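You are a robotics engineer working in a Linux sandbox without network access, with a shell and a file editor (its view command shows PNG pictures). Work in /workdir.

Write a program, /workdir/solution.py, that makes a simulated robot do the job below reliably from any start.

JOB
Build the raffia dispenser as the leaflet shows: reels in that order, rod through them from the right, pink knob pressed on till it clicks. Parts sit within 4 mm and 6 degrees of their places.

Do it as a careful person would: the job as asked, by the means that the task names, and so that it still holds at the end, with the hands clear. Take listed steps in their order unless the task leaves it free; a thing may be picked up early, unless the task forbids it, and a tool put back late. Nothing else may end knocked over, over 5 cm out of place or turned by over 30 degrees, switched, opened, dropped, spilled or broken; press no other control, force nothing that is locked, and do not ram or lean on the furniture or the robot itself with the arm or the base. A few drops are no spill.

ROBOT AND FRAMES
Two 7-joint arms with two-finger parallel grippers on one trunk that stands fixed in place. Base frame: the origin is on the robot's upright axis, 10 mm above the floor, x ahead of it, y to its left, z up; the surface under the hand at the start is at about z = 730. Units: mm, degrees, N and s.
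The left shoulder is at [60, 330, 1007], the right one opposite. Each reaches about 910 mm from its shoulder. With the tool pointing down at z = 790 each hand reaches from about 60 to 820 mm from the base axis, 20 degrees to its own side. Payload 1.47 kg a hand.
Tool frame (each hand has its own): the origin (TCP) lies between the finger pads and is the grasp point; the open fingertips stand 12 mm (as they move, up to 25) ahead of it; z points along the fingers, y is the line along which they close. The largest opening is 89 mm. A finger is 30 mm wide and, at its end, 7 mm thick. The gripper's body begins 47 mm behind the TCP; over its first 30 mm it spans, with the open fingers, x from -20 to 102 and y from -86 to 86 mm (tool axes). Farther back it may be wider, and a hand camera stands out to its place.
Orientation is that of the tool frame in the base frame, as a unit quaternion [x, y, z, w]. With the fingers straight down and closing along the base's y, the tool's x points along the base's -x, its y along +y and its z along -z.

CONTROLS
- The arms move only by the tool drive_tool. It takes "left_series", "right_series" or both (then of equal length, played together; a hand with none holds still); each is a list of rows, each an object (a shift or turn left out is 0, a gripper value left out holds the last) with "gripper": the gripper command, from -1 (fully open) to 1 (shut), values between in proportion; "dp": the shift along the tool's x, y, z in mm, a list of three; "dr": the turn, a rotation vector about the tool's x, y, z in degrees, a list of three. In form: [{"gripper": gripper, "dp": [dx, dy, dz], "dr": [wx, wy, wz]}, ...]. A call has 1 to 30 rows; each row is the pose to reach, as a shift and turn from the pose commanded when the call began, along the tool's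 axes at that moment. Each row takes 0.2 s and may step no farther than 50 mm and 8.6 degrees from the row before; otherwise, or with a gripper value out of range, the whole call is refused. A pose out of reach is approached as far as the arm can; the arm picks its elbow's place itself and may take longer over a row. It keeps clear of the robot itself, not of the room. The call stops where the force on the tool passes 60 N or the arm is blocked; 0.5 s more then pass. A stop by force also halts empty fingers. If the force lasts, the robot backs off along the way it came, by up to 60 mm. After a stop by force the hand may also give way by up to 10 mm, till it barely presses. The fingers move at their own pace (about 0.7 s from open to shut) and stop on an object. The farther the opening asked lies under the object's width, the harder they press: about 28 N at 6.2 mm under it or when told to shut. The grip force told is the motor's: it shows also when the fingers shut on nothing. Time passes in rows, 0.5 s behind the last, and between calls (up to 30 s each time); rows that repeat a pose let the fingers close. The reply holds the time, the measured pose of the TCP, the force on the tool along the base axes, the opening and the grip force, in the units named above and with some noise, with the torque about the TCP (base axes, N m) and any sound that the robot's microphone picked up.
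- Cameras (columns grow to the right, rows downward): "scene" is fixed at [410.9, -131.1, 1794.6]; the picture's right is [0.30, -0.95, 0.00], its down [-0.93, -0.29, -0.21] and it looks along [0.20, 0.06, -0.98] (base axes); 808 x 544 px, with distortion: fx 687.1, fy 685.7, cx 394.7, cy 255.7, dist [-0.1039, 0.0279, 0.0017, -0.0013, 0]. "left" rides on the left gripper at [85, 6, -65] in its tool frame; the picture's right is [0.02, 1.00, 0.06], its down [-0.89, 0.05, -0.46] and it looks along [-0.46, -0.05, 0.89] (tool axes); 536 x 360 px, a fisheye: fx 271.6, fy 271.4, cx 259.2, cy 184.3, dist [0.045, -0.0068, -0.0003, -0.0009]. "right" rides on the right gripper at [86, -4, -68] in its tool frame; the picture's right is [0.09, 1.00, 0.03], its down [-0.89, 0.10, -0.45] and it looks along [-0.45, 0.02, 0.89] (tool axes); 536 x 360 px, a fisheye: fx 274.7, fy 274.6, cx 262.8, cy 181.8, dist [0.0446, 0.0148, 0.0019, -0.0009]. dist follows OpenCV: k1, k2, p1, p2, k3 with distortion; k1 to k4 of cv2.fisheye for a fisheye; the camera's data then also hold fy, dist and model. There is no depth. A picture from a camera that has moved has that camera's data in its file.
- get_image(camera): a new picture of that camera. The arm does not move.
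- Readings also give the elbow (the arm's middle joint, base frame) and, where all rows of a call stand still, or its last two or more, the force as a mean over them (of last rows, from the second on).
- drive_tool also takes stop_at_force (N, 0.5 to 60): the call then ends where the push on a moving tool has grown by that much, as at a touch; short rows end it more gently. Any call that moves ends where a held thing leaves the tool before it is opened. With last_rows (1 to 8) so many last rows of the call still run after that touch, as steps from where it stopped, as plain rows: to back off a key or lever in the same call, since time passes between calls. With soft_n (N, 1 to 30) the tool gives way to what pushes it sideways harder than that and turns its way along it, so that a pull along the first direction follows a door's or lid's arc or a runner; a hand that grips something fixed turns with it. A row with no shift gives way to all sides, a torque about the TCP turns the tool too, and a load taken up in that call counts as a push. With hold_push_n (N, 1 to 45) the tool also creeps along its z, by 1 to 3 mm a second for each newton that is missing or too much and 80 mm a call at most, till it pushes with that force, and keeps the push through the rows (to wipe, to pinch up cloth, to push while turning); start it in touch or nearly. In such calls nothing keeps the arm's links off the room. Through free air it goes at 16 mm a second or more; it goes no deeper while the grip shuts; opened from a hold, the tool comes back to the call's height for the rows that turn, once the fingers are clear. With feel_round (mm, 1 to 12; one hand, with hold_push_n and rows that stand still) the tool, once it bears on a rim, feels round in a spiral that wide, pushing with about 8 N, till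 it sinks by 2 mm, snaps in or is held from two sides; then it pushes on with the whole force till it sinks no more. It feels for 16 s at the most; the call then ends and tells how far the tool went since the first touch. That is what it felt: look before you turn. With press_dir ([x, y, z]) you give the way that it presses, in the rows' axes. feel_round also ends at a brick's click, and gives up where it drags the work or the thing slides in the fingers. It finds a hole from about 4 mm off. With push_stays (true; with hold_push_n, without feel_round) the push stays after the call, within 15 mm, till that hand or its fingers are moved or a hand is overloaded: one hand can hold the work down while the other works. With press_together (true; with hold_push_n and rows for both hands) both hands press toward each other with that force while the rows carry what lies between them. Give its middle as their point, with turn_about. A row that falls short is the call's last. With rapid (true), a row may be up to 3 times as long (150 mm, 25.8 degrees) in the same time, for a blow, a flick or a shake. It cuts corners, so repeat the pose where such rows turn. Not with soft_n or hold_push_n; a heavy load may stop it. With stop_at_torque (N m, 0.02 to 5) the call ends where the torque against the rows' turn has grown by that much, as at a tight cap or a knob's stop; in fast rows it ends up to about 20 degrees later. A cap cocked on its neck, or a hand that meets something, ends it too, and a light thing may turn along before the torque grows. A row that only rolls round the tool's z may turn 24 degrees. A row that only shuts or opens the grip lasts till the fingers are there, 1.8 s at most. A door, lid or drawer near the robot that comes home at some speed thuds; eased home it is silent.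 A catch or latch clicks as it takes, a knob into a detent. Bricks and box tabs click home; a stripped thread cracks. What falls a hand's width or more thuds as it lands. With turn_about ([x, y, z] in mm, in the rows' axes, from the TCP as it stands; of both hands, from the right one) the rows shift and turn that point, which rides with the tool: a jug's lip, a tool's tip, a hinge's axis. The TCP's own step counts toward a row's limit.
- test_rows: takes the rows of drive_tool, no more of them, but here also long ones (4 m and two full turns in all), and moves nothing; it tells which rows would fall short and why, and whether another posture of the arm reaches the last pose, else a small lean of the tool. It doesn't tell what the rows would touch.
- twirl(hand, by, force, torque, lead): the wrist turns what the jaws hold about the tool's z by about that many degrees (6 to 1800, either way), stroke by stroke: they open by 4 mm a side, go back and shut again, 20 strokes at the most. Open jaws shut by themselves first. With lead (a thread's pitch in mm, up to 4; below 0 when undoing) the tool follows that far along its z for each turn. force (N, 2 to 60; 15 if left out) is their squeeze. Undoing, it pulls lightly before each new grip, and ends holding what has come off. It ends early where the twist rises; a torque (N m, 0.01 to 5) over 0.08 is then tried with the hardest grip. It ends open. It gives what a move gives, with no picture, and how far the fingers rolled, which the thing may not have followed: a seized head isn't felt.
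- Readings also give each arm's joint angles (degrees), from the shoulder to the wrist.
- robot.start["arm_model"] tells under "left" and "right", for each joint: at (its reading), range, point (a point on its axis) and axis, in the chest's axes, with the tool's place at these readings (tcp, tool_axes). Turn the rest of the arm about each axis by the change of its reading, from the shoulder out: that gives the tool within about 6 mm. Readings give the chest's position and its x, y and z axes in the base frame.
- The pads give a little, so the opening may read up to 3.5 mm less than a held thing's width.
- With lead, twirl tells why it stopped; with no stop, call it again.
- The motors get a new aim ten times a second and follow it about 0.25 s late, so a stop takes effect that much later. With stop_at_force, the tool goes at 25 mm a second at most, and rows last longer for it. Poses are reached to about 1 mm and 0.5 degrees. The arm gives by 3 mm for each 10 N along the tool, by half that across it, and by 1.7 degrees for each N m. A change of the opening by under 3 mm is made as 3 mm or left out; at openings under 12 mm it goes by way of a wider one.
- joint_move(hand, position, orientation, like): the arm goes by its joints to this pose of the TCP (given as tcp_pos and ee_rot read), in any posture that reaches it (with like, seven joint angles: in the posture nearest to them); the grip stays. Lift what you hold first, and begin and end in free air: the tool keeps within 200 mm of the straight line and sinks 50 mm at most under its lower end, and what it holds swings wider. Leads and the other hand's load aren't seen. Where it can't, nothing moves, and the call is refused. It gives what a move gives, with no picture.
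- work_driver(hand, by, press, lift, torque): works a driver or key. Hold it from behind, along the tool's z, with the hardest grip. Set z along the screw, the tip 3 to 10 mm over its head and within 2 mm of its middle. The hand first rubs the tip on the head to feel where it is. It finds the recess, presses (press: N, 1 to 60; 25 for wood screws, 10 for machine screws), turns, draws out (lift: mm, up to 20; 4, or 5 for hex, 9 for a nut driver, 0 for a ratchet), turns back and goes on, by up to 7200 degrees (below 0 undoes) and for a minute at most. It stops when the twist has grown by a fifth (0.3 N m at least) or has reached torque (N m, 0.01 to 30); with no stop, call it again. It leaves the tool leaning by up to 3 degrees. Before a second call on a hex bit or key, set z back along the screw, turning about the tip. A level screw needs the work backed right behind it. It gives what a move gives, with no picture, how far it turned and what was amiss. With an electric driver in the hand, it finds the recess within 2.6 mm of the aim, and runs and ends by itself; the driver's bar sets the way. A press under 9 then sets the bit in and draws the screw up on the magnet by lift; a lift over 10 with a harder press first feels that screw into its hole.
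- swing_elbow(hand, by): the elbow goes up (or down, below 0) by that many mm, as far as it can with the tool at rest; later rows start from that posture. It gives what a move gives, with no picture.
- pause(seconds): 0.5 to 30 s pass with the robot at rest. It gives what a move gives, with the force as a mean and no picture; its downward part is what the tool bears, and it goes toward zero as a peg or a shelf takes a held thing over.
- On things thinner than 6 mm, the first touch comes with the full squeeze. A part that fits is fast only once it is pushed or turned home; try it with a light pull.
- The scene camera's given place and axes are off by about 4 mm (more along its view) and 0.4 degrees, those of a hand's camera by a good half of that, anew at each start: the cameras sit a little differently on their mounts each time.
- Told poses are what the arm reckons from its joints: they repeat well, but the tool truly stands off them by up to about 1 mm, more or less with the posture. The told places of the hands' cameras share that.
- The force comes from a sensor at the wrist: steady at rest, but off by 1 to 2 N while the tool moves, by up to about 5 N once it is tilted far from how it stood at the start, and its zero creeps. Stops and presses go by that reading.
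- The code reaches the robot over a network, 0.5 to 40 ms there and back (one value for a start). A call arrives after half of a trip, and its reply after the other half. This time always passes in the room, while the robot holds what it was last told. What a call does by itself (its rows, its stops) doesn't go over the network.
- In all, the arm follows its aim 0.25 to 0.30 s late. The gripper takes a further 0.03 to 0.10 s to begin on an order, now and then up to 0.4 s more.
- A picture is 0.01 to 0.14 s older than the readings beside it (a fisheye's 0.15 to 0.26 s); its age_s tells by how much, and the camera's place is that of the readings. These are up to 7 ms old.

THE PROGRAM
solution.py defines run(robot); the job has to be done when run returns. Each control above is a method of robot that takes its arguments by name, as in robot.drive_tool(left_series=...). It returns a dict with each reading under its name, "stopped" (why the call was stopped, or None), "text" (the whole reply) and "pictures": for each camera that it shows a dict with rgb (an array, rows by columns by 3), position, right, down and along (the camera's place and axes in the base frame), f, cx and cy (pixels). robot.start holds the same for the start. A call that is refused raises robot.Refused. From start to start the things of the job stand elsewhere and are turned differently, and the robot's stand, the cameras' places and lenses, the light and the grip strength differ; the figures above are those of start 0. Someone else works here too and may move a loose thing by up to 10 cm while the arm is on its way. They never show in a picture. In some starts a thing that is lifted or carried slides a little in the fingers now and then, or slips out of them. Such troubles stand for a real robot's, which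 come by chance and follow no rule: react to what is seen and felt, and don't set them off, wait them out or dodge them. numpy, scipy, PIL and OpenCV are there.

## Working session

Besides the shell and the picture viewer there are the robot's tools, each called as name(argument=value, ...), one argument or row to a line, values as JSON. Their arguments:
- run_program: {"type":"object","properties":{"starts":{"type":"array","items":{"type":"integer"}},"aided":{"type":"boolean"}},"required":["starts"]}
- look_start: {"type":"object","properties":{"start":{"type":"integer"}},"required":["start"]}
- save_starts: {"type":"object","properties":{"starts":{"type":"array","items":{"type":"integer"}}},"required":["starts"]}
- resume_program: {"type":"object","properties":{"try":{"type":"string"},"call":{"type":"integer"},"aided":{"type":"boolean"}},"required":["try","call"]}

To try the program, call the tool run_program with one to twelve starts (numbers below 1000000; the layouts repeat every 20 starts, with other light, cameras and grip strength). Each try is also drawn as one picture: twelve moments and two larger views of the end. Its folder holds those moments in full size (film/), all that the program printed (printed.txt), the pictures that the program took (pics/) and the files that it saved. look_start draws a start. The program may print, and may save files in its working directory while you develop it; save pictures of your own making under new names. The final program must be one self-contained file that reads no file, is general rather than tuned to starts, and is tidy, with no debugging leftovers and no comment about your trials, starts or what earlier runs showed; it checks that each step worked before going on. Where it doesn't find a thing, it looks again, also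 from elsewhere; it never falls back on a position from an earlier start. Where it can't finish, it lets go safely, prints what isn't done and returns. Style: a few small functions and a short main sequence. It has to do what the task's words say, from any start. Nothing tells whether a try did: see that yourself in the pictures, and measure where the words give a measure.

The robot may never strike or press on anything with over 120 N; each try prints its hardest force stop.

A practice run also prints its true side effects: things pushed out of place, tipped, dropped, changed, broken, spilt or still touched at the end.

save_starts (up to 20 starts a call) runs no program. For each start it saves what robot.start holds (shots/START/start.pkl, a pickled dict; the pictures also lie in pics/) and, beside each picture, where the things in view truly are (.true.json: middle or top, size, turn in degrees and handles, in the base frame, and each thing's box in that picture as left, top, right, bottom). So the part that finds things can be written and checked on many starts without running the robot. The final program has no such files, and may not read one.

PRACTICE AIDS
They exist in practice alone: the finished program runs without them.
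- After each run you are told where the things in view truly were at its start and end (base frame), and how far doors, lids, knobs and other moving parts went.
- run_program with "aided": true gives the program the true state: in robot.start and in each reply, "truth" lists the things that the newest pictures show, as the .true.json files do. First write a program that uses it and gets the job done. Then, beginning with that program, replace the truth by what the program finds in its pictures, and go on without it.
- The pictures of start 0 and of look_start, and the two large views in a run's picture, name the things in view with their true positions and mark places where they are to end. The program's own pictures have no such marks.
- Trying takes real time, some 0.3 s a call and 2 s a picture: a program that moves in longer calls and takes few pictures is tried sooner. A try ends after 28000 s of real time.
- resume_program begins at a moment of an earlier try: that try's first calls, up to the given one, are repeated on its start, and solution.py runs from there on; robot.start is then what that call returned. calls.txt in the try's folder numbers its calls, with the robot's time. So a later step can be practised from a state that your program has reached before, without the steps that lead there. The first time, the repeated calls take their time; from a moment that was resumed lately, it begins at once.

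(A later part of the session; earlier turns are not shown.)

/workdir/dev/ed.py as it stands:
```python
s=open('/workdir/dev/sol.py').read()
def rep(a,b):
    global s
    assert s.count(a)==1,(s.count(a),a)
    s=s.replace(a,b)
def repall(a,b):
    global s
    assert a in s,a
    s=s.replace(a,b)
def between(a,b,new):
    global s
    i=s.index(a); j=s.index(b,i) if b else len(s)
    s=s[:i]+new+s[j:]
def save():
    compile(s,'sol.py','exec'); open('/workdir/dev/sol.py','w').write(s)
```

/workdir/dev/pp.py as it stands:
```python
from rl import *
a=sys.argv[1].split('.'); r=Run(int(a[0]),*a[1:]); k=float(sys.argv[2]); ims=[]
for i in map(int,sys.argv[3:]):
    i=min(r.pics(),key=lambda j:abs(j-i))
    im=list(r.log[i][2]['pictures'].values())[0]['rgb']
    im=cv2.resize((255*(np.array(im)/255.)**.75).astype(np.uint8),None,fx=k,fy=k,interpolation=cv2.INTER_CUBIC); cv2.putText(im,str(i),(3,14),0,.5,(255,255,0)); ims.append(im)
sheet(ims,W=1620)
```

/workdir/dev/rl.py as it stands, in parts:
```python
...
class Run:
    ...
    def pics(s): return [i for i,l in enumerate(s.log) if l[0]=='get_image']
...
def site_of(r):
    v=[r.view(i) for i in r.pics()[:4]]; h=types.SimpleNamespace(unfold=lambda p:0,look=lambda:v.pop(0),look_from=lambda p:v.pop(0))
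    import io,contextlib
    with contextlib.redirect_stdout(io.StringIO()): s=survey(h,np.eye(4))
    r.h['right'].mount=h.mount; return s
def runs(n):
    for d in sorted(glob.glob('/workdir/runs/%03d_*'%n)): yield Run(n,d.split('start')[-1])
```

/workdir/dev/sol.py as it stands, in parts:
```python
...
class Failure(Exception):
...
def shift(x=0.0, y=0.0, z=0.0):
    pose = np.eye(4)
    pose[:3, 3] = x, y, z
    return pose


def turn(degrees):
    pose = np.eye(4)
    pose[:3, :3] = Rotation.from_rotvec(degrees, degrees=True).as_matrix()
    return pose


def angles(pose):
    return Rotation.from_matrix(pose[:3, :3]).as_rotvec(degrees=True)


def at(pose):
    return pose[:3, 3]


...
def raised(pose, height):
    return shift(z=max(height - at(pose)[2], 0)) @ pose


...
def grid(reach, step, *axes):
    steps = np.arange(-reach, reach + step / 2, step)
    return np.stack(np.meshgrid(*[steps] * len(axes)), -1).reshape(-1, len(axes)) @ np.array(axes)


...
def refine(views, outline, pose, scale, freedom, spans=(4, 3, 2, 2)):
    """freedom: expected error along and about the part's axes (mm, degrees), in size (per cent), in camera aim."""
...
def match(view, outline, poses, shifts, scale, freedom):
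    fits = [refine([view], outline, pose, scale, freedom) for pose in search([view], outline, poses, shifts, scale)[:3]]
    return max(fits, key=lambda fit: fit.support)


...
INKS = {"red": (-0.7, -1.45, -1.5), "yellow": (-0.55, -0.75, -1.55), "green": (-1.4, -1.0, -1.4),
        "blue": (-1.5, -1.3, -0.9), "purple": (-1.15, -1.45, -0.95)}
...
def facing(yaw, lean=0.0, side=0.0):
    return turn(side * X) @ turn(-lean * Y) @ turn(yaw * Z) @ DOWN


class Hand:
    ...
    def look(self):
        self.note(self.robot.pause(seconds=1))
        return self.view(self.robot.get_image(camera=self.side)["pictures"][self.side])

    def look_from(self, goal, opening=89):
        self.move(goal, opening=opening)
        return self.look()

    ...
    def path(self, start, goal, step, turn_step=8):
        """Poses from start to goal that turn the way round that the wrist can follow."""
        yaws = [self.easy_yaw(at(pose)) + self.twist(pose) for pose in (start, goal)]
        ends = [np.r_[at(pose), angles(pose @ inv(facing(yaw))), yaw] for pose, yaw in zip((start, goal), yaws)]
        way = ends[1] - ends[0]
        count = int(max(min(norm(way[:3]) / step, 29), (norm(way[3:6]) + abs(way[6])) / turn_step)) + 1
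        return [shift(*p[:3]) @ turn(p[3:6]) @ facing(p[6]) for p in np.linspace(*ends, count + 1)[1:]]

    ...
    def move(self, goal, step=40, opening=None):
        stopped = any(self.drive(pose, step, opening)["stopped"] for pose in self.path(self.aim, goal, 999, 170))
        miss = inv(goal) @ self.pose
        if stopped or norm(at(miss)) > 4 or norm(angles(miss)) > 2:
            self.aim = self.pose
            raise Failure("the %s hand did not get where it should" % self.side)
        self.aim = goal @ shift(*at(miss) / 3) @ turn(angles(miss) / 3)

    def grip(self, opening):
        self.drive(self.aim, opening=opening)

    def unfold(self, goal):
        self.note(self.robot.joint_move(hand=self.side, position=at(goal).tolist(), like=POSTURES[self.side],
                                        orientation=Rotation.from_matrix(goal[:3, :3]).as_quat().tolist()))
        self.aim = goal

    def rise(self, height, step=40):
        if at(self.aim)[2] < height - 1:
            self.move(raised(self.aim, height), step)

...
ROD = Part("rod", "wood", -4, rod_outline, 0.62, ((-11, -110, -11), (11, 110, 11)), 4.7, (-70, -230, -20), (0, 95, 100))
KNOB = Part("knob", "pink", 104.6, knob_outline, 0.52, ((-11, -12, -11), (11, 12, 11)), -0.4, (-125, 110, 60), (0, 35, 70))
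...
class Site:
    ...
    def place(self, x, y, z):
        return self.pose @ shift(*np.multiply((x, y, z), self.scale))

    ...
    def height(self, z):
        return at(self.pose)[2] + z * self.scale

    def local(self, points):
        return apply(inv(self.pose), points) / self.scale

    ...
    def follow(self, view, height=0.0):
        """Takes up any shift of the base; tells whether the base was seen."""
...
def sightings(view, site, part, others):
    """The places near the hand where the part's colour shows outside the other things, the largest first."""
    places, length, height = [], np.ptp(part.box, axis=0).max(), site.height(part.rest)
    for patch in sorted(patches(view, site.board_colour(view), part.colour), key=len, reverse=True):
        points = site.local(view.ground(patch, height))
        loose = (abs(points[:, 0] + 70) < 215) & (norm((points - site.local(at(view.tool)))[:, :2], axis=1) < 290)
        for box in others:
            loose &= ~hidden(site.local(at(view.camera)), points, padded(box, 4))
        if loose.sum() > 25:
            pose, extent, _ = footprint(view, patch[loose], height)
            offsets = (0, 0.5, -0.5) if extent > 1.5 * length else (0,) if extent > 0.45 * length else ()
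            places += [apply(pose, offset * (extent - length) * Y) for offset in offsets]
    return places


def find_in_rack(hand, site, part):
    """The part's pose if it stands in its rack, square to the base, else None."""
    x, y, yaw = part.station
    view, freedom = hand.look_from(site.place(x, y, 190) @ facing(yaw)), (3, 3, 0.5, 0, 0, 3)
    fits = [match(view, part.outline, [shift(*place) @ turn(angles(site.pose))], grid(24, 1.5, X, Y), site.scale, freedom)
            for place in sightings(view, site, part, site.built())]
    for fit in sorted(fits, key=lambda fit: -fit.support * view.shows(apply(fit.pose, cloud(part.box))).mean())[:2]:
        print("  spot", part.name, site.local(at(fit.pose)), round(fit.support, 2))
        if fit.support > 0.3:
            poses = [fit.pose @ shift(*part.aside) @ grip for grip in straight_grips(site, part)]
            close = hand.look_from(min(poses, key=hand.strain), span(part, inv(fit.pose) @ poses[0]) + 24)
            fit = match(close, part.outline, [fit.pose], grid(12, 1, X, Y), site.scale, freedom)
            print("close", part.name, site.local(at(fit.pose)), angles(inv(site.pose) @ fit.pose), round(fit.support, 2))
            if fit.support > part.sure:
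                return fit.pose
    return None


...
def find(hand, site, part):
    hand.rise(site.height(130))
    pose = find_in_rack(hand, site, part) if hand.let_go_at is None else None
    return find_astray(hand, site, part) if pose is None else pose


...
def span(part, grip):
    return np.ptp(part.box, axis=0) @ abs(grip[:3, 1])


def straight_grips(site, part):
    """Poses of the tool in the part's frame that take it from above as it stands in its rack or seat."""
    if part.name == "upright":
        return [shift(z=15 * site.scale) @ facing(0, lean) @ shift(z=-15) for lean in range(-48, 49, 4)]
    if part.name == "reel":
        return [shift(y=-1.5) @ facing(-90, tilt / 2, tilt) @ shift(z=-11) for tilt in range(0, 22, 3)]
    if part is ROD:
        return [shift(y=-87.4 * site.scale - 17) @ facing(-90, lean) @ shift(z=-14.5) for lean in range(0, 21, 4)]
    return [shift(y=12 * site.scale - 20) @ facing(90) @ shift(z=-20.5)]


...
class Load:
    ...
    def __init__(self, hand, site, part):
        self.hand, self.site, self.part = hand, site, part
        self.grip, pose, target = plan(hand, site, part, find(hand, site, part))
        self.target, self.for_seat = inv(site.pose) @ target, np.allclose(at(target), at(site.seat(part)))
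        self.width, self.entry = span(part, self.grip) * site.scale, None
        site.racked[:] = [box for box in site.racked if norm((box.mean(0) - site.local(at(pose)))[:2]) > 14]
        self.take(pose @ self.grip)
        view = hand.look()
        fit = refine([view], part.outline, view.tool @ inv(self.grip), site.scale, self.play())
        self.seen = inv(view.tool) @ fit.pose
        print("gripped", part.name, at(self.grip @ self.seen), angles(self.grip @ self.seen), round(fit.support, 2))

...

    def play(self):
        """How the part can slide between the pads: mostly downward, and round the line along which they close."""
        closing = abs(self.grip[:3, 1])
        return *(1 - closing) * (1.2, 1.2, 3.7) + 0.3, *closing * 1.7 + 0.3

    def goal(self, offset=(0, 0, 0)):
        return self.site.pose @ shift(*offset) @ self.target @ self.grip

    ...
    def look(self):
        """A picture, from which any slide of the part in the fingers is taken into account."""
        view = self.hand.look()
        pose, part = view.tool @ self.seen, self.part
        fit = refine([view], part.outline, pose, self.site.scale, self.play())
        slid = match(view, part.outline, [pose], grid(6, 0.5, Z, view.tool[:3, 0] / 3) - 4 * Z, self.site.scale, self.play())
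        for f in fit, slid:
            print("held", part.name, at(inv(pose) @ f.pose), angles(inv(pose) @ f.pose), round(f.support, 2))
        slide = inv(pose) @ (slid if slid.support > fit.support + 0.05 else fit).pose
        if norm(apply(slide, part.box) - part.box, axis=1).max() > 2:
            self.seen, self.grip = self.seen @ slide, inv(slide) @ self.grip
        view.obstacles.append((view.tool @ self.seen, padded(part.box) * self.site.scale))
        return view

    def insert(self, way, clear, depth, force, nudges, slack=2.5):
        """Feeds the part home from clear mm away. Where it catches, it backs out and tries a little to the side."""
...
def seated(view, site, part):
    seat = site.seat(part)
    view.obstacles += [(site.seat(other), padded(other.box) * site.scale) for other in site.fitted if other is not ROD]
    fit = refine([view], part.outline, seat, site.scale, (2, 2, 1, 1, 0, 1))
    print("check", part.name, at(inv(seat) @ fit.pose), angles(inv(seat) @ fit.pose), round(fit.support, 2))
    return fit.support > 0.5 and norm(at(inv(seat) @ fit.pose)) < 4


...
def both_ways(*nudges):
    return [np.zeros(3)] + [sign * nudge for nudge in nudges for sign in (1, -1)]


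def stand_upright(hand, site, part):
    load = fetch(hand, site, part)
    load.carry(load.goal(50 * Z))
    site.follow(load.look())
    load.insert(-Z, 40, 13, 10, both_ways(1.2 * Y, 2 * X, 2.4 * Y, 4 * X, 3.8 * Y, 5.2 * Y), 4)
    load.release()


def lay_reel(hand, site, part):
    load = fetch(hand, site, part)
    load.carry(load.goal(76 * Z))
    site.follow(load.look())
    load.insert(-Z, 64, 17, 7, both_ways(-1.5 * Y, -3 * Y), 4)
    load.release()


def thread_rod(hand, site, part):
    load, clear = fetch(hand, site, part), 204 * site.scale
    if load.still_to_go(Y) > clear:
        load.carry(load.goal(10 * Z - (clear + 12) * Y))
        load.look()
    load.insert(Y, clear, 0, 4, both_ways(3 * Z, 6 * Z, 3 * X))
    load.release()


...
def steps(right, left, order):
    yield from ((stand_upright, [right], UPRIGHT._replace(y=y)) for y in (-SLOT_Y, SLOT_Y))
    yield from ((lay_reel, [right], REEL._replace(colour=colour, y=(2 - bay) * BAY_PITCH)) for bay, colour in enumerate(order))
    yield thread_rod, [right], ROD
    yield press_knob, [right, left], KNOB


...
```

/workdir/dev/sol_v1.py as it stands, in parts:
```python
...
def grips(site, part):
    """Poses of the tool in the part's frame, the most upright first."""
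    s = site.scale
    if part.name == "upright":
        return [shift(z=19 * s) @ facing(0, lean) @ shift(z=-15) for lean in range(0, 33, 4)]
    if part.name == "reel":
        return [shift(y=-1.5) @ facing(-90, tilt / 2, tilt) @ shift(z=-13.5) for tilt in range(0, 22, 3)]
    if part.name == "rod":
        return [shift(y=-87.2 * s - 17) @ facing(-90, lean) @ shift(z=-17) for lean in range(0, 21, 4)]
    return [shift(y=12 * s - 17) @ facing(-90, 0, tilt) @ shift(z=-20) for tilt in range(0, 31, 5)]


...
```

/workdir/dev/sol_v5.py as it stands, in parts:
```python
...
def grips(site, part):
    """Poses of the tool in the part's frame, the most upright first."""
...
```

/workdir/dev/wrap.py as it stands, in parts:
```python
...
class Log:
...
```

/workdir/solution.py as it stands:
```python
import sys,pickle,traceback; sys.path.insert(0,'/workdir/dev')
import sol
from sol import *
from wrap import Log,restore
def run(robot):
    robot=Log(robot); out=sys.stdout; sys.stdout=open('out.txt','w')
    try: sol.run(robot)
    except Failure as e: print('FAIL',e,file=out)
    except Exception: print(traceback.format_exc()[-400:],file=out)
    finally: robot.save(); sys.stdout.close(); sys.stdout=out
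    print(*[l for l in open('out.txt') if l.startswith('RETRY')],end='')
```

```bash
cd /workdir/dev && cat > e.py <<'EOF'
from ed import *
between('''        view = hand.look()
        fit = refine([view], part.outline, view.tool @ inv(self.grip)''','''        self.seen =''','''        view = hand.look()
        fit = refine([view], part.outline, view.tool @ inv(self.grip), site.scale, (1, 1, 1, 0.4, 0.4, 0.7), (6, 4, 3, 2, 2))
''')
between('    def play(self):','    def goal(self','')
between('''        view = self.hand.look()
        pose, part''','''        view.obstacles.append((view.tool @ self.seen''','''        view, part, scale = self.hand.look(), self.part, self.site.scale
        pose, snug, closing = view.tool @ self.seen, (0.3, 0.3, 0.3, 0.1, 0.1, 0.5), abs(self.grip[:3, 1])
        swung = [view.tool @ shift(z=15) @ turn(angle * Y) @ shift(z=-15) @ self.seen for angle in range(-15, 16, 3)]
        fits = [refine([view], part.outline, pose, scale, snug),
                match(view, part.outline, [pose], grid(6, 0.5, Z) - 4 * Z, scale, snug),
                match(view, part.outline, swung, grid(6, 0.5, Z, view.tool[:3, 0] / 2) - 4 * Z, scale,
                      (*2 - 1.7 * closing, *0.5 + closing))]
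        best = np.argmax([fit.support - 0.11 * rank for rank, fit in enumerate(fits)])
        print("held", part.name, best, np.array([f.support for f in fits]), at(inv(pose) @ fits[best].pose), angles(inv(pose) @ fits[best].pose))
        if best:
            self.seen, self.grip = inv(view.tool) @ fits[best].pose, inv(fits[best].pose) @ pose @ self.grip
''')
rep('3.8 * Y, 5.2 * Y), 4)','3.8 * Y, 5.2 * Y), 7)')
rep('both_ways(-1.5 * Y, -3 * Y), 4)','both_ways(-1.5 * Y, -3 * Y), 6)')
rep('both_ways(3 * Z, 6 * Z, 3 * X)','both_ways(3.5 * Z, 7 * Z, 3 * X, 10.5 * Z, 14 * Z)')
rep('facing(-90, tilt / 2, tilt)','facing(-90, 0, tilt)')
rep('facing(-90, lean) @ shift(z=-14.5) for lean in range(0, 21, 4)]','facing(-90) @ shift(z=-14.5)]')
between('            poses = [fit.pose @ shift(*part.aside)','            fit = match(close','''            grips = straight_grips(site, part)
            poses = [fit.pose @ shift(*part.aside) @ turn(-lean * Y) @ grip for grip in grips for lean in (0, 6, 12)]
            close = hand.look_from(min(poses, key=hand.strain), span(part, grips[0]) + 24)
''')
rep('''    view, freedom = hand.look_from(site.place(x, y, 190) @ facing(yaw)), (3, 3, 0.5, 0, 0, 3)
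''','''    hand.unfold(site.place(x, y, 190) @ facing(yaw))
    view, freedom = hand.look(), (3, 3, 0.5, 0, 0, 3)
''')
rep('''    hand.rise(site.height(130))
    pose = find_in_rack''','''    hand.move(raised(hand.aim, site.height(160)), opening=89)
    pose = find_in_rack''')
rep('''(abs(points[:, 0] + 70) < 215) & (norm((points - site.local(at(view.tool)))[:, :2], axis=1) < 290)''','''(abs(points[:, :2] + (35, 0)) < (180, 450)).all(1) & (norm(points - site.local(at(view.tool)), axis=1) < 340)
        loose &= loose.mean() > 0.4''')
rep('''    fit = refine([view], part.outline, seat, site.scale, (2, 2, 1, 1, 0, 1))''','''    fit = match(view, part.outline, [seat], grid(6, 0.5, Y), site.scale, (1, 1, 1, 1, 0, 1))''')
rep('return fit.support > 0.5 and norm(at(inv(seat) @ fit.pose)) < 4','return fit.support > part.sure and norm(at(inv(seat) @ fit.pose)) < (6 if part is ROD else 3)')
save()
EOF
python e.py; cat > t13.py <<'E'
from rl import *
from collections import defaultdict
R=defaultdict(list)
def sup(v,site,part):
    b=io.StringIO()
    with contextlib.redirect_stdout(b): site.follow(v) if part in(ROD,KNOB) else 0; ok=seated(v,site,part)
    return float(b.getvalue().split()[-1])*(1 if ok else -1)
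for r in runs(12):
    L=open(r.dir+'/out.txt').read().split('KEEP')[1:]
    if len(L)<9 or r.dir[-2:]=='22': continue
    site=site_of(r); parts=[p for _,_,p in steps(0,0,list(INKS))]; N=[int(l.split()[1]) for l in L]+[999]; prev=r.pics()[2]
    for k,part in enumerate(parts):
        i=[j for j in r.pics() if j<=N[k+1]][-1]
        R[part.name,1].append(sup(r.view(i),site,part)); R[part.name,0].append(sup(r.view(r.pics()[3] if k in(1,8) else r.pics()[2] if k==7 else prev),copy(site),part)); prev=i; site.fitted.append(part)
for k,v in R.items(): print(k,np.sort(v)[:6],np.max(v))
E
python t13.py; grep examined ../runs/015_start39/out.txt | awk '{print $3,$4,$5,$(NF-1)}' | head -14 | xargs; python pp.py 15.39 1 45 80 97
```

```text
('upright', 1) [0.8  0.88 0.9  0.9  0.92 0.93] 1.0
('upright', 0) [-0.47 -0.43 -0.38 -0.37 -0.37 -0.35] -0.25
('reel', 1) [-0.74 -0.71 -0.63  0.58  0.6   0.67] 0.88
('reel', 0) [-0.52 -0.5  -0.5  -0.47 -0.46 -0.45] 0.65
('rod', 1) [0.75 0.8  0.82 0.84 0.85 0.9 ] 1.0
('rod', 0) [-0.39 -0.33 -0.33 -0.31 -0.31 -0.25] -0.12
('knob', 1) [0.73 0.75 0.77 0.8  0.8  0.8 ] 0.84
('knob', 0) [-0.39 -0.31 -0.19 -0.18 -0.17 -0.14] -0.13
[-245.12 53.77 32. 0.39 [-244.59 143.95 32. 0.46 [-245.66 -36.4 32. 0.47 [-249.36 -51.68 32. 0.47 [138.19 -72.91 32. 0.4 [138.22 43.92 32. 0.48 [ 138.16 -189.73 0.42 [-240.43 -275.64 32. 0.47 [-240.5 -117.88 32. 0.58 [-240.35 -433.41 32. 0.43 [-218.67 -28.39 32. 0.41 [-219.13 17.51 32. 0.41 [-218.21 -74.29 32. 0.5 [-233.75 28.9 32. 0.44
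```

View /workdir/dev/a.png

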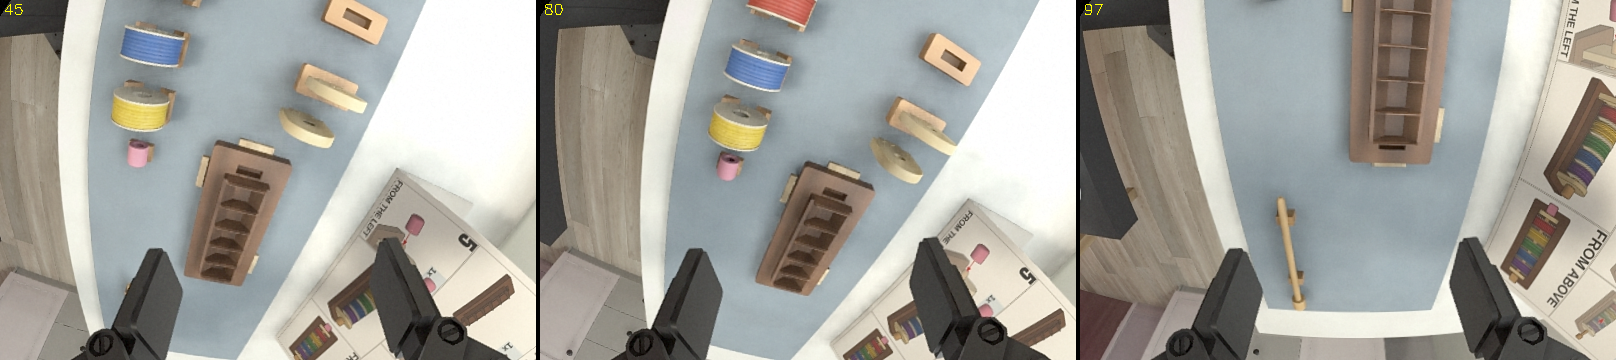

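```bash
cd /workdir/dev && cat > e.py <<'EOF'
from ed import *
rep('grid(6, 0.5, Y), site.scale, (1, 1, 1, 1, 0, 1))','grid(6 if part is ROD else 1, 0.5, Y), site.scale, (1, 1, 1, 1, 0, 1))')
save()
EOF
python e.py; python t13.py; cat > drop_wrapper.py <<'E'
import sys,os,pickle,traceback; sys.path.insert(0,'/workdir/dev')
import sol
from sol import *
from wrap import Log,restore
KINDS=KINDS_; STOP=STOP_
class Dropper:
    """practice only: lets each part fall once at a random moment"""
    def __init__(s,r):
        s._r=r; s.start=r.start; s.Refused=r.Refused; s.rng=np.random.default_rng(int(np.sum(r.start['pictures']['right']['rgb']))); s.due=None; s.hand=None
    def __getattr__(s,n): return getattr(s._r,n)
    def drive_tool(s,**k):
        h=s.hand; key=h and h.side+'_series'
        if s.due is not None and h.load and list(k)[0]==key and len([x for x in k if 'series' in x])==1:
            rows=k[key]
            if s.due<len(rows):
                n=int(s.due); s.due=None; rows=[dict(rows[min(i,len(rows)-1)]) for i in range(n+4)]
                rows[n]['gripper']=1-2*(h.opening+12)/89; rows[-1]['gripper']=1
                r=dict(s._r.drive_tool(**{key:rows+[rows[-1]]*3})); r['text']+='\nleft the tool; commanded pose'; return r
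            s.due-=len(rows)
        return s._r.drive_tool(**k)
def run(robot):
    D=Dropper(robot); robot=Log(D); out=sys.stdout; sys.stdout=open('out.txt','w'); fit=sol.fit_part; astray=sol.find_astray; ex=sol.examine
    def fit_part(step,hands,site,part):
        if len(site.fitted)>=STOP: raise Failure('(stop)')
        D.hand=hands[-1]; D.due=D.rng.uniform(2,{'rod':45,'knob':50}.get(part.name,23)) if part.name in KINDS else None
        fit(step,hands,site,part)
    def find_astray(*a):
        try: return astray(*a)
        except Failure as e:
            if 'nowhere' in str(e): raise SystemError(e)
            raise
    def examine(views,site,part,rough):
        f=ex(views,site,part,rough); T=[t for t in robot.last['truth'] if part.name in t['name'] and (part.name!='reel' or part.colour in t['name'])]
        c=at(f.pose@shift(z=-6.3*(part.name=='upright')))
        if T: t=min(T,key=lambda t:norm(t['centre']-c)); print('truth',site.local(t['centre']).round(),'tilt',t['tilt'],'err',(c-t['centre']).round(1))
        return f
    sol.fit_part=fit_part; sol.find_astray=find_astray; sol.examine=examine
    try: sol.run(robot)
    except (Failure,SystemError) as e: print('FAIL',e,file=out)
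    except Exception: print(traceback.format_exc()[-400:],file=out)
    finally: robot.save(); sys.stdout.close(); sys.stdout=out
    print(*[l for l in open('out.txt') if l.startswith('RETRY') and 'slipped' not in l],end='')
E
cat > use.sh <<'E'
#!/bin/bash
# use.sh "upright reel" 9
sed "s/KINDS_/'$1'.split()/; s/STOP_/$2/" /workdir/dev/drop_wrapper.py > /workdir/solution.py
E
chmod +x use.sh; ./use.sh upright 2
```

```text
('upright', 1) [0.8  0.88 0.9  0.9  0.92 0.93] 1.0
('upright', 0) [-0.47 -0.4  -0.38 -0.38 -0.38 -0.37] -0.17
('reel', 1) [0.58 0.6  0.68 0.71 0.73 0.73] 0.88
('reel', 0) [-0.5  -0.5  -0.5  -0.47 -0.47 -0.46] 0.65
('rod', 1) [0.75 0.8  0.82 0.84 0.85 0.9 ] 1.0
('rod', 0) [-0.39 -0.33 -0.33 -0.31 -0.31 -0.25] -0.12
('knob', 1) [0.73 0.75 0.77 0.8  0.8  0.8 ] 0.84
('knob', 0) [-0.3  -0.28 -0.18 -0.12 -0.11 -0.08] -0.0
```

run_program(
  starts=[61,62,63,65,70,71],
  aided=true,
)

```text
start 61: the program ran to its end; ended at 159 s after 106 calls; force stops 0; side effects: none; picture: runs/016_start61/film.png
truly, at the start (base frame, mm): dispenser upright middle [697.0, -1.0, 788.0], turned -180.0 degrees; dispenser upright middle [696.0, 74.0, 788.0], turned -180.0 degrees; red raffia reel middle [528.0, 49.0, 776.0], turned -178.0 degrees; yellow raffia reel middle [529.0, -63.0, 777.0], turned -93.0 degrees; green raffia reel middle [528.0, 167.0, 777.0], turned 97.0 degrees; blue raffia reel middle [528.0, -11.0, 776.0], turned -177.0 degrees; purple raffia reel middle [528.0, 108.0, 776.0], turned -179.0 degrees; dispenser rod middle [529.0, -459.0, 767.0], turned -66.0 degrees; end knob middle [529.0, -127.0, 762.0], turned -93.0 degrees; raffia dispenser project board middle [613.0, -199.0, 751.0], turned -90.0 degrees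; dispenser base middle [652.0, -198.0, 765.0], turned -90.0 degrees
truly, at the end (base frame, mm): dispenser upright middle [653.0, -284.0, 788.0], turned 180.0 degrees; dispenser upright middle [654.0, -114.0, 788.0], turned -180.0 degrees; red raffia reel middle [528.0, 49.0, 776.0], turned -144.0 degrees; yellow raffia reel middle [529.0, -63.0, 776.0], turned -79.0 degrees; green raffia reel middle [528.0, 167.0, 776.0], turned -6.0 degrees; blue raffia reel middle [528.0, -11.0, 776.0], turned -136.0 degrees; purple raffia reel middle [528.0, 108.0, 776.0], turned -150.0 degrees; dispenser rod middle [529.0, -459.0, 767.0], turned -58.0 degrees; end knob middle [529.0, -127.0, 762.0], turned -133.0 degrees; dispenser base middle [653.0, -199.0, 765.0], turned -90.0 degrees; raffia dispenser project board middle [613.0, -199.0, 751.0], turned -90.0 degrees; raffia dispenser leaflet middle [929.0, -260.0, 871.0], turned -95.0 degrees
FAIL (stop)

start 62: the program ran to its end; ended at 1613 s after 649 calls; force stops 0; side effects: none; picture: runs/016_start62/film.png
truly, at the start (base frame, mm): dispenser upright middle [526.0, 21.0, 787.0], turned -173.0 degrees; dispenser upright middle [518.0, 93.0, 787.0], turned -173.0 degrees; red raffia reel middle [357.0, 50.0, 776.0], turned -54.0 degrees; yellow raffia reel middle [371.0, -65.0, 776.0], turned -55.0 degrees; green raffia reel middle [344.0, 165.0, 776.0], turned -53.0 degrees; blue raffia reel middle [364.0, -7.0, 776.0], turned -54.0 degrees; purple raffia reel middle [351.0, 108.0, 776.0], turned -53.0 degrees; dispenser rod middle [414.0, -442.0, 766.0], turned -38.0 degrees; end knob middle [377.0, -120.0, 761.0], turned -85.0 degrees; yellow t-shirt middle [543.0, 389.0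, 773.0], its own corners (two of the hem, then the upper outer ends) [[486.0, 357.0, 739.0], [531.0, 410.0, 739.0], [649.0, 390.0, 739.0], [572.0, 353.0, 739.0]], the middle of its top edge [561.0, 369.0, 815.0], 17% lying open; dispenser base middle [505.0, -176.0, 765.0], turned -83.0 degrees; raffia dispenser project board middle [467.0, -180.0, 751.0], turned -83.0 degrees; raffia dispenser leaflet middle [749.0, -176.0, 871.0], turned -80.0 degrees
truly, at the end (base frame, mm): dispenser upright middle [515.0, -257.0, 787.0], turned -173.0 degrees; dispenser upright middle [498.0, -448.0, 783.0], turned -173.0 degrees; red raffia reel middle [358.0, 50.0, 776.0], turned -54.0 degrees; yellow raffia reel middle [371.0, -65.0, 776.0], turned -51.0 degrees; green raffia reel middle [344.0, 165.0, 776.0], turned -56.0 degrees; blue raffia reel middle [364.0, -7.0, 776.0], turned -52.0 degrees; purple raffia reel middle [351.0, 108.0, 776.0], turned -55.0 degrees; dispenser rod middle [415.0, -442.0, 766.0], turned -10.0 degrees; end knob middle [377.0, -120.0, 761.0], turned -103.0 degrees; yellow t-shirt middle [543.0, 389.0, 773.0], its own corners (two of the hem, then the upper outer ends) [[486.0, 357.0, 739.0], [531.0, 410.0, 739.0], [649.0, 390.0, 739.0], [572.0, 353.0, 739.0]], the middle of its top edge [561.0, 369.0, 815.0], 17% lying open; dispenser base middle [506.0, -174.0, 765.0], turned -83.0 degrees; raffia dispenser project board middle [467.0, -180.0, 751.0], turned -83.0 degrees
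FAIL the wood upright is nowhere to be seen
RETRY upright the fingers missed the upright
 RETRY upright the upright does not go home

start 63: the program ran to its end; ended at 624 s after 251 calls; force stops 0; side effects: none; picture: runs/016_start63/film.png
truly, at the start (base frame, mm): dispenser upright middle [526.0, 31.0, 785.0], turned -174.0 degrees; dispenser upright middle [518.0, 104.0, 785.0], turned -174.0 degrees; red raffia reel middle [356.0, 62.0, 774.0], turned -132.0 degrees; yellow raffia reel middle [369.0, -54.0, 774.0], turned 110.0 degrees; green raffia reel middle [344.0, 178.0, 774.0], turned -132.0 degrees; blue raffia reel middle [362.0, 4.0, 774.0], turned -132.0 degrees; purple raffia reel middle [350.0, 120.0, 774.0], turned -132.0 degrees; dispenser rod middle [410.0, -434.0, 764.0], turned -33.0 degrees; end knob middle [375.0, -110.0, 759.0], turned -85.0 degrees; dispenser base middle [503.0, -167.0, 763.0], turned -84.0 degrees; raffia dispenser project board middle [464.0, -171.0, 749.0], turned -84.0 degrees; yellow t-shirt middle [545.0, 397.0, 771.0], its own corners (two of the hem, then the upper outer ends) [[488.0, 366.0, 737.0], [533.0, 419.0, 737.0], [651.0, 398.0, 737.0], [573.0, 361.0, 737.0]], the middle of its top edge [563.0, 377.0, 813.0], 17% lying open; raffia dispenser leaflet middle [755.0, -50.0, 869.0], turned -92.0 degrees
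truly, at the end (base frame, mm): dispenser upright middle [570.0, -47.0, 768.0], turned -173.0 degrees; dispenser upright middle [518.0, 104.0, 785.0], turned -174.0 degrees; red raffia reel middle [356.0, 62.0, 774.0], turned -110.0 degrees; yellow raffia reel middle [369.0, -54.0, 774.0], turned -169.0 degrees; green raffia reel middle [344.0, 178.0, 774.0], turned -110.0 degrees; blue raffia reel middle [362.0, 4.0, 774.0], turned -110.0 degrees; purple raffia reel middle [350.0, 120.0, 774.0], turned -110.0 degrees; dispenser rod middle [410.0, -434.0, 764.0], turned -26.0 degrees; end knob middle [375.0, -110.0, 759.0], turned -97.0 degrees; dispenser base middle [503.0, -167.0, 763.0], turned -84.0 degrees; raffia dispenser project board middle [464.0, -171.0, 749.0], turned -84.0 degrees; raffia dispenser leaflet middle [755.0, -50.0, 869.0], turned -92.0 degrees; yellow t-shirt middle [545.0, 397.0, 771.0], its own corners (two of the hem, then the upper outer ends) [[488.0, 366.0, 737.0], [533.0, 419.0, 737.0], [651.0, 398.0, 737.0], [573.0, 361.0, 737.0]], the middle of its top edge [563.0, 377.0, 813.0], 17% lying open
FAIL the wood upright could not be fitted: the upright lies where the fingers cannot get at it
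RETRY upright the upright lies where the fingers cannot get at it
 RETRY upright the upright lies where the fingers cannot get at it
 RETRY upright the upright lies where the fingers cannot get at it
 RETRY upright the upright lies where the fingers cannot get at it
 RETRY upright the upright lies where the fingers cannot get at it

start 65: the program ran to its end; ended at 223 s after 128 calls; force stops 0; side effects: none; picture: runs/016_start65/film.png
truly, at the start (base frame, mm): dispenser upright middle [646.0, 21.0, 790.0], turned -176.0 degrees; dispenser upright middle [641.0, 94.0, 790.0], turned -176.0 degrees; red raffia reel middle [476.0, 59.0, 778.0], turned -165.0 degrees; yellow raffia reel middle [484.0, -59.0, 778.0], turned -170.0 degrees; green raffia reel middle [468.0, 176.0, 778.0], turned -165.0 degrees; blue raffia reel middle [480.0, 0.0, 778.0], turned -165.0 degrees; purple raffia reel middle [472.0, 117.0, 778.0], turned -165.0 degrees; dispenser rod middle [509.0, -444.0, 768.0], turned -80.0 degrees; end knob middle [487.0, -116.0, 764.0], turned -86.0 degrees; raffia dispenser project board middle [575.0, -181.0, 753.0], turned -86.0 degrees; dispenser base middle [614.0, -178.0, 767.0], turned -86.0 degrees; yellow t-shirt middle [680.0, 384.0, 775.0], its own corners (two of the hem, then the upper outer ends) [[622.0, 355.0, 741.0], [669.0, 405.0, 741.0], [786.0, 380.0, 741.0], [706.0, 346.0, 741.0]], the middle of its top edge [697.0, 363.0, 817.0], 17% lying open
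truly, at the end (base frame, mm): dispenser upright middle [620.0, -262.0, 790.0], turned 4.0 degrees; dispenser upright middle [609.0, -94.0, 790.0], turned -176.0 degrees; red raffia reel middle [476.0, 59.0, 778.0], turned -70.0 degrees; yellow raffia reel middle [484.0, -59.0, 778.0], turned -70.0 degrees; green raffia reel middle [468.0, 176.0, 778.0], turned -71.0 degrees; blue raffia reel middle [480.0, 0.0, 778.0], turned -70.0 degrees; purple raffia reel middle [472.0, 117.0, 778.0], turned -70.0 degrees; dispenser rod middle [509.0, -444.0, 768.0], turned -77.0 degrees; end knob middle [487.0, -115.0, 764.0], turned -83.0 degrees; dispenser base middle [615.0, -178.0, 767.0], turned -86.0 degrees; raffia dispenser project board middle [575.0, -181.0, 753.0], turned -86.0 degrees
FAIL (stop)

start 70: the program ran to its end; ended at 247 s after 152 calls; force stops 0; side effects: none; picture: runs/016_start70/film.png
truly, at the start (base frame, mm): dispenser upright middle [468.0, 7.0, 795.0], turned -179.0 degrees; dispenser upright middle [466.0, 77.0, 795.0], turned -179.0 degrees; red raffia reel middle [308.0, 50.0, 784.0], turned -165.0 degrees; yellow raffia reel middle [311.0, -63.0, 784.0], turned -165.0 degrees; green raffia reel middle [305.0, 162.0, 784.0], turned -165.0 degrees; blue raffia reel middle [309.0, -6.0, 784.0], turned -165.0 degrees; purple raffia reel middle [307.0, 106.0, 784.0], turned -165.0 degrees; dispenser rod middle [320.0, -430.0, 775.0], turned -41.0 degrees; end knob middle [312.0, -117.0, 770.0], turned -89.0 degrees; dispenser base middle [430.0, -181.0, 774.0], turned -89.0 degrees; raffia dispenser project board middle [393.0, -182.0, 760.0], turned -89.0 degrees; yellow t-shirt middle [521.0, 377.0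, 783.0], its own corners (two of the hem, then the upper outer ends) [[461.0, 351.0, 749.0], [511.0, 400.0, 749.0], [627.0, 369.0, 749.0], [546.0, 339.0, 749.0]], the middle of its top edge [537.0, 356.0, 825.0], 17% lying open; raffia dispenser leaflet middle [679.0, -68.0, 881.0], turned -90.0 degrees
truly, at the end (base frame, mm): dispenser upright middle [429.0, -100.0, 795.0], turned -179.0 degrees; dispenser upright middle [433.0, -261.0, 795.0], turned -178.0 degrees; red raffia reel middle [308.0, 50.0, 784.0], turned -177.0 degrees; yellow raffia reel middle [311.0, -63.0, 784.0], turned -177.0 degrees; green raffia reel middle [305.0, 162.0, 784.0], turned -177.0 degrees; blue raffia reel middle [309.0, -6.0, 784.0], turned -177.0 degrees; purple raffia reel middle [307.0, 106.0, 784.0], turned -177.0 degrees; dispenser rod middle [320.0, -430.0, 775.0], turned -23.0 degrees; end knob middle [312.0, -116.0, 770.0], turned -106.0 degrees; dispenser base middle [431.0, -181.0, 774.0], turned -88.0 degrees; raffia dispenser project board middle [393.0, -182.0, 760.0], turned -89.0 degrees; yellow t-shirt middle [521.0, 377.0, 783.0], its own corners (two of the hem, then the upper outer ends) [[461.0, 351.0, 749.0], [511.0, 400.0, 749.0], [627.0, 369.0, 749.0], [546.0, 339.0, 749.0]], the middle of its top edge [537.0, 356.0, 825.0], 17% lying open; raffia dispenser leaflet middle [679.0, -68.0, 881.0], turned -90.0 degrees
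FAIL (stop)

start 71: the program ran to its end; ended at 530 s after 251 calls; force stops 0; side effects: none; picture: runs/016_start71/film.png
truly, at the start (base frame, mm): dispenser upright middle [528.0, -99.0, 781.0], turned 174.0 degrees; dispenser upright middle [535.0, -26.0, 781.0], turned 174.0 degrees; red raffia reel middle [369.0, -33.0, 770.0], turned -178.0 degrees; yellow raffia reel middle [357.0, -149.0, 770.0], turned -178.0 degrees; green raffia reel middle [381.0, 82.0, 770.0], turned -178.0 degrees; blue raffia reel middle [363.0, -91.0, 770.0], turned -178.0 degrees; purple raffia reel middle [375.0, 25.0, 770.0], turned -178.0 degrees; dispenser rod middle [316.0, -527.0, 760.0], turned -91.0 degrees; end knob middle [351.0, -205.0, 755.0], turned -96.0 degrees; dispenser base middle [464.0, -287.0, 758.0], turned -96.0 degrees; raffia dispenser project board middle [425.0, -283.0, 744.0], turned -96.0 degrees; raffia dispenser leaflet middle [738.0, -405.0, 864.0], turned -101.0 degrees; yellow t-shirt middle [624.0, 256.0, 767.0], its own corners (two of the hem, then the upper outer ends) [[562.0, 237.0, 733.0], [617.0, 279.0, 733.0], [728.0, 234.0, 733.0], [644.0, 214.0, 733.0]], the middle of its top edge [638.0, 232.0, 809.0], 17% lying open
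truly, at the end (base frame, mm): dispenser upright middle [473.0, -206.0, 781.0], turned 174.0 degrees; dispenser upright middle [472.0, -162.0, 755.0], turned -175.0 degrees; red raffia reel middle [369.0, -33.0, 770.0], turned -88.0 degrees; yellow raffia reel middle [357.0, -149.0, 770.0], turned -88.0 degrees; green raffia reel middle [381.0, 82.0, 770.0], turned -88.0 degrees; blue raffia reel middle [363.0, -91.0, 770.0], turned -88.0 degrees; purple raffia reel middle [375.0, 25.0, 770.0], turned -88.0 degrees; dispenser rod middle [317.0, -527.0, 760.0], turned -86.0 degrees; end knob middle [351.0, -204.0, 755.0], turned -96.0 degrees; dispenser base middle [464.0, -288.0, 758.0], turned -96.0 degrees; raffia dispenser project board middle [425.0, -283.0, 744.0], turned -96.0 degrees; raffia dispenser leaflet middle [738.0, -405.0, 864.0], turned -101.0 degrees; yellow t-shirt middle [624.0, 256.0, 767.0], its own corners (two of the hem, then the upper outer ends) [[562.0, 237.0, 733.0], [617.0, 279.0, 733.0], [728.0, 234.0, 733.0], [644.0, 214.0, 733.0]], the middle of its top edge [638.0, 232.0, 809.0], 17% lying open; lighthouse project board middle [540.0, -295.0, 458.0], turned -96.0 degrees
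FAIL (stop)
```

```bash
cd /workdir/runs; cat > ../dev/lg.sh <<'E'
#!/bin/bash
# lg.sh RUN START [n]: non-call lines with the number of the last call
awk '/^  #/{n=$1; next} /^(calib|site|leaflet|  spot|press|eased|follow)/{next} {gsub(/ +/," "); gsub(/right hand would fall short: row [0-9]+|left hand would fall short: row [0-9]+| at its end \(1 is at the shoulder\)/,""); print n,substr($0,1,120)}' /workdir/runs/$(printf %03d $1)_start$2/out.txt | head -${3:-200}
E
chmod +x ../dev/lg.sh; for s in 71 62; do echo == $s; ../dev/lg.sh 16 $s 48 | grep -v 'held upright 0'; done; echo == 63;  ../dev/lg.sh 16 63 16
```

```text
== 71
#16 KEEP 0 16
#23 close upright [ 44.43 275.2 31.78] [0. 0. 0.01] 0.89
#23 plan 12 [0 0] [0.06 0. ] [(0, 111), (0, 150)]
#31 gripped upright [0.96 0.4 0.78] [-0.52 -0.02 0.4 ] 0.79
#34 RETRY upright the part slipped out of the fingers
#39 check upright [0.45 1.91 0.36] [ 0.14 0. -0.45] 0.19
#42 check upright [-0.18 1.54 0.01] [ 0.19 0. -0. ] 0.3
#59 truth [ 45. 200. 27.] tilt 0 err [-277.4 -75. -22.3]
#59 examined upright [-208.73 100.15 32. ] [-231.57 98.85 3.92] [-0.92 -0.01 0.4 -0. 1. 0.02] 0.39 3
#59  test  (row 4: joint 3, 7; short by 5.0 mm and 49.0 degrees; another posture of the arm 
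#68 truth [ 45. 200. 27.] tilt 0 err [-278.3 4.9 -18. ]
#68 examined upright [-208.35 180.32 32. ] [-241.3 167.75 7.82] [ 0.99 0. -0.14 -0.01 -1. -0.05] 0.52 2
#68  test  (row 3: joint 3, 7; short by 8.0 mm and 54.0 degrees; another posture of the arm 
#77 truth [ 45. 200. 27.] tilt 0 err [-299.5 -185.9 -4.9]
#77 examined upright [-209.11 19.98 32. ] [-238.62 -24.12 27.32] [-0.86 -0.03 0.51 0.51 -0.02 0.86] 0.46 2
#94 truth [ 45. 200. 27.] tilt 0 err [-163.6 -5.2 -15. ]
#94 examined upright [-122.54 153.45 32. ] [-121.95 176.74 17.8 ] [-0.04 1. -0.01 0.07 0.02 1. ] 0.46 3
#107 truth [ 45. 200. 27.] tilt 0 err [-0.1 -0.3 -1.7]
#107 examined upright [ 27.97 202.95 32. ] [ 44.92 199.85 31.5 ] [ 0.01 1. -0. -0. 0. 1. ] 0.91 3
#107 plan 12 [0 0] [0.13 0. ] [(0, 117), (0, 150)]
#116 gripped upright [0.51 0.57 0.14] [0.11 0.01 0.06] 0.9
#123 insert upright [0. 0. 0.] -0.0
#127 check upright [0.34 0.29 0.23] [-0.15 0. 0.03] 1.0
#127 KEEP 1 127
#134 close upright [ 39.5 239.82 31.6 ] [ 0. 0. -1.79] 0.73
#134 plan 12 [0 0] [0. 0.] [(0, 112), (0, 127)]
#142 gripped upright [ 0.4 0.61 -0.23] [-0.26 -0. 0.19] 0.78
#149 RETRY upright the part slipped out of the fingers
#155 check upright [0.23 1.81 0.58] [0.24 0. 0.32] 0.24
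#158 check upright [-1.95 -0.04 -0.78] [-0.69 0. 0.58] 0.57
#175 truth [-9. 86. 33.] tilt 18 err [-227.4 -67.8 -21.9]
#175 examined upright [-209.9 34.9 32. ] [-234.73 -1.93 10.44] [-0.87 -0.02 0.49 -0.01 1. 0.02] 0.4 3
#175  test  (row 4: joint 3, 7; short by 7.0 mm and 49.0 degrees; another posture of the arm 
#184 truth [-9. 86. 33.] tilt 18 err [-212.4 62.2 -28.9]
#184 examined upright [-209.58 139.75 32. ] [-230.3 126.88 8.75] [-0.87 0.01 0.5 0.5 0.03 0.87] 0.43 2
#197 truth [ 0. -85. 27.] tilt 0 err [-224.7 68.8 -2.5]
#197 examined upright [-210.21 -69.95 32. ] [-238.02 -45.82 23.19] [-0.89 -0.06 0.46 -0.01 -0.99 -0.15] 0.4 3
#197  test  (row 3: joint 3, 7; short by 31.0 mm and 98.0 degrees; another posture of the arm
#197  test  (row 4: joint 7; short by 18.0 mm and 50.0 degrees; another posture of the arm re
#215 truth [ 0. -85. 27.] tilt 0 err [-0. -1.2 -1.8]
#215 examined upright [ -0.8 -75.1 32. ] [ 0.51 -86.52 31.46] [-0. 1. -0.01 -0. 0.01 1. ] 0.89 3
#215  test , 4, 5, 6 (row 3: joint 1, 7; short by 2.0 mm and 70.0 degrees; another posture of
#215  test , 7 (row 6: joint 7; short by 5.0 mm and 26.0 degrees; another posture of the arm 
#215  test , 4 (row 3: joint 2, 7; short by 2.0 mm and 11.0 degrees; another posture of the a
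#215  test , 4, 5, 6 (row 3: joint 1, 7; short by 3.0 mm and 62.0 degrees; another posture of
#215 plan 12 [1 1] [0.81 0.5 ] [(1, -30), (0, -53)]
== 62
#16 KEEP 0 16
#23 close upright [ 45.14 274.88 31.86] [0. 0. 0.12] 0.91
#23 plan 12 [0 0] [0. 0.] [(0, 114), (0, 148)]
#31 gripped upright [-0.02 0.31 -0.57] [-0.24 -0.01 0.32] 0.93
#34 RETRY upright the part slipped out of the fingers
#39 check upright [ 0.2 2.09 -0.07] [ 0.02 -0. -0.34] 0.17
#42 check upright [-0.04 1.21 -0.01] [ 1.59 0. -0.45] 0.4
#59 truth [-6. 12. 26.] tilt 87 err [ 1. 0.2 -1. ]
#59 examined upright [-4.73 13.75 32. ] [-10.98 13.23 25.63] [ 0.01 -0.29 0.96 -0.99 0.14 0.05] 0.92 3
#59 plan 60 [0 0] [0.01 0.26] [(3, -142), (15, -21)]
#67 gripped upright [-0.17 0.21 -0.96] [ 0.26 0.35 -0.26] 0.71
#91 truth [ -40. -174. -10.] tilt 90 err [-0.1 0.8 -1.5]
#91 examined upright [ -37.4 -156.1 32. ] [ -39.97 -179.23 -11.5 ] [ 0. -0.01 1. 0.02 -1. -0.01] 0.91 3
#91 plan 32 [1 0] [2.81 2.2 ] [(45, 71), (45, -119)]
#98 RETRY upright the fingers missed the upright
#103 check upright [ 0.24 1.8 -0. ] [-0.05 -0. -0.34] 0.19
#106 check upright [-0.3 1.38 -0.25] [ 1.08 -0. -0.34] 0.4
#123 truth [ -31. -268. -10.] tilt 90 err [ 1.3 -11.4 -1.7]
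#123 examined upright [ -29.87 -236.24 32. ] [ -30.83 -273.82 -11.42] [-0. -0.04 1. 0.01 1. 0.04] 0.52 3
#136 truth [ -31. -268. -10.] tilt 90 err [-93.3 37.6 -9.5]
#136 examined upright [-111.15 -232.16 32. ] [-122.05 -211.88 -19.33] [-0.99 0.02 -0.13 0.02 1. 0.05] 0.48 3
#149 truth [ -31. -268. -10.] tilt 90 err [-109.1 52.7 -3.3]
#149 examined upright [-110.7 -180.62 32. ] [-136.56 -194.36 -13.35] [-0.83 0.01 0.55 0.01 1. -0.01] 0.48 3
#149  test  (row 3: joint 7; short by 18.0 mm and 44.0 degrees; another posture of the arm re
#149  test  (row 4: joint 7; short by 23.0 mm and 55.0 degrees; another posture of the arm re
#149  test  (row 3: joint 2, 7; short by 8.0 mm and 39.0 degrees; another posture of the arm 
#168 truth [ -31. -268. -10.] tilt 90 err [-0.1 0.4 -1.2]
#168 examined upright [ -25.38 -256.53 32. ] [ -30.86 -274.57 -11.18] [ 0. -0. 1. -0. -1. -0.] 0.87 3
#168  test , 5, 6 (row 4: joint 7; short by 1.0 mm and 18.0 degrees; another posture of the a
#168  test , 5, 6 (row 4: joint 7; short by 1.0 mm and 20.0 degrees; another posture of the a
#168  test , 7, 8 (row 6: joint 7; short by 6.0 mm and 31.0 degrees; another posture of the a
#168 plan 38 [0 0] [1.02 8.33] [(30, -100), (60, -125)]
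#180 gripped upright [-0.08 0.05 -0.55] [-0.12 -0.01 -0.21] 0.74
#188 insert upright [0. 0. 0.] 13.9
#194 insert upright [0. 1.2 0. ] 13.8
#200 insert upright [-0. -1.2 -0. ] 13.7
#206 insert upright [2. 0. 0.] 13.6
#212 insert upright [-2. -0. -0.] 13.6
#218 insert upright [0. 2.4 0. ] 14.0
#224 insert upright [-0. -2.4 -0. ] 13.7
== 63
#19 KEEP 0 19
#26 close upright [ 45.14 200.22 31.82] [0. 0. 0.09] 0.94
#26 plan 12 [0 0] [0.16 0. ] [(0, 118), (0, 146)]
#34 gripped upright [ 0.16 0.56 -0.33] [-0.48 0.02 0.4 ] 0.8
#37 RETRY upright the part slipped out of the fingers
#42 check upright [ 0.29 2.94 -0.08] [-0.32 0. -0.62] 0.22
#45 check upright [-0.15 1.68 -0.04] [-0.08 0. -0.14] 0.33
#62 truth [ 46. 274. 27.] tilt 0 err [ 7.5 -70.2 -35. ]
#62 examined upright [ 37.02 195.25 32. ] [ 51.94 201.88 -9.86] [-0.06 1. -0.01 1. 0.05 -0.08] 0.44 3
#62  test  (row 4: joint 7; short by 1.0 mm and 4.0 degrees; another posture of the arm reac
#71 truth [ 82. 114. 9.] tilt 90 err [-0.8 -0.4 -0.3]
#71 examined upright [ 73.2 117.75 32. ] [ 87.51 114.01 8.72] [-0.03 1. -0. 1. 0.03 -0. ] 0.86 2
#71 RETRY upright the upright lies where the fingers cannot get at it
#76 check upright [ 0.3 2.33 -0. ] [-0.01 0. -0.44] 0.19
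#79 check upright [-0.22 0.49 -0.18] [-0.06 0. -0.09] 0.32
#96 truth [ 82. 114. 9.] tilt 90 err [-214.9 -1.9 -9.9]
```

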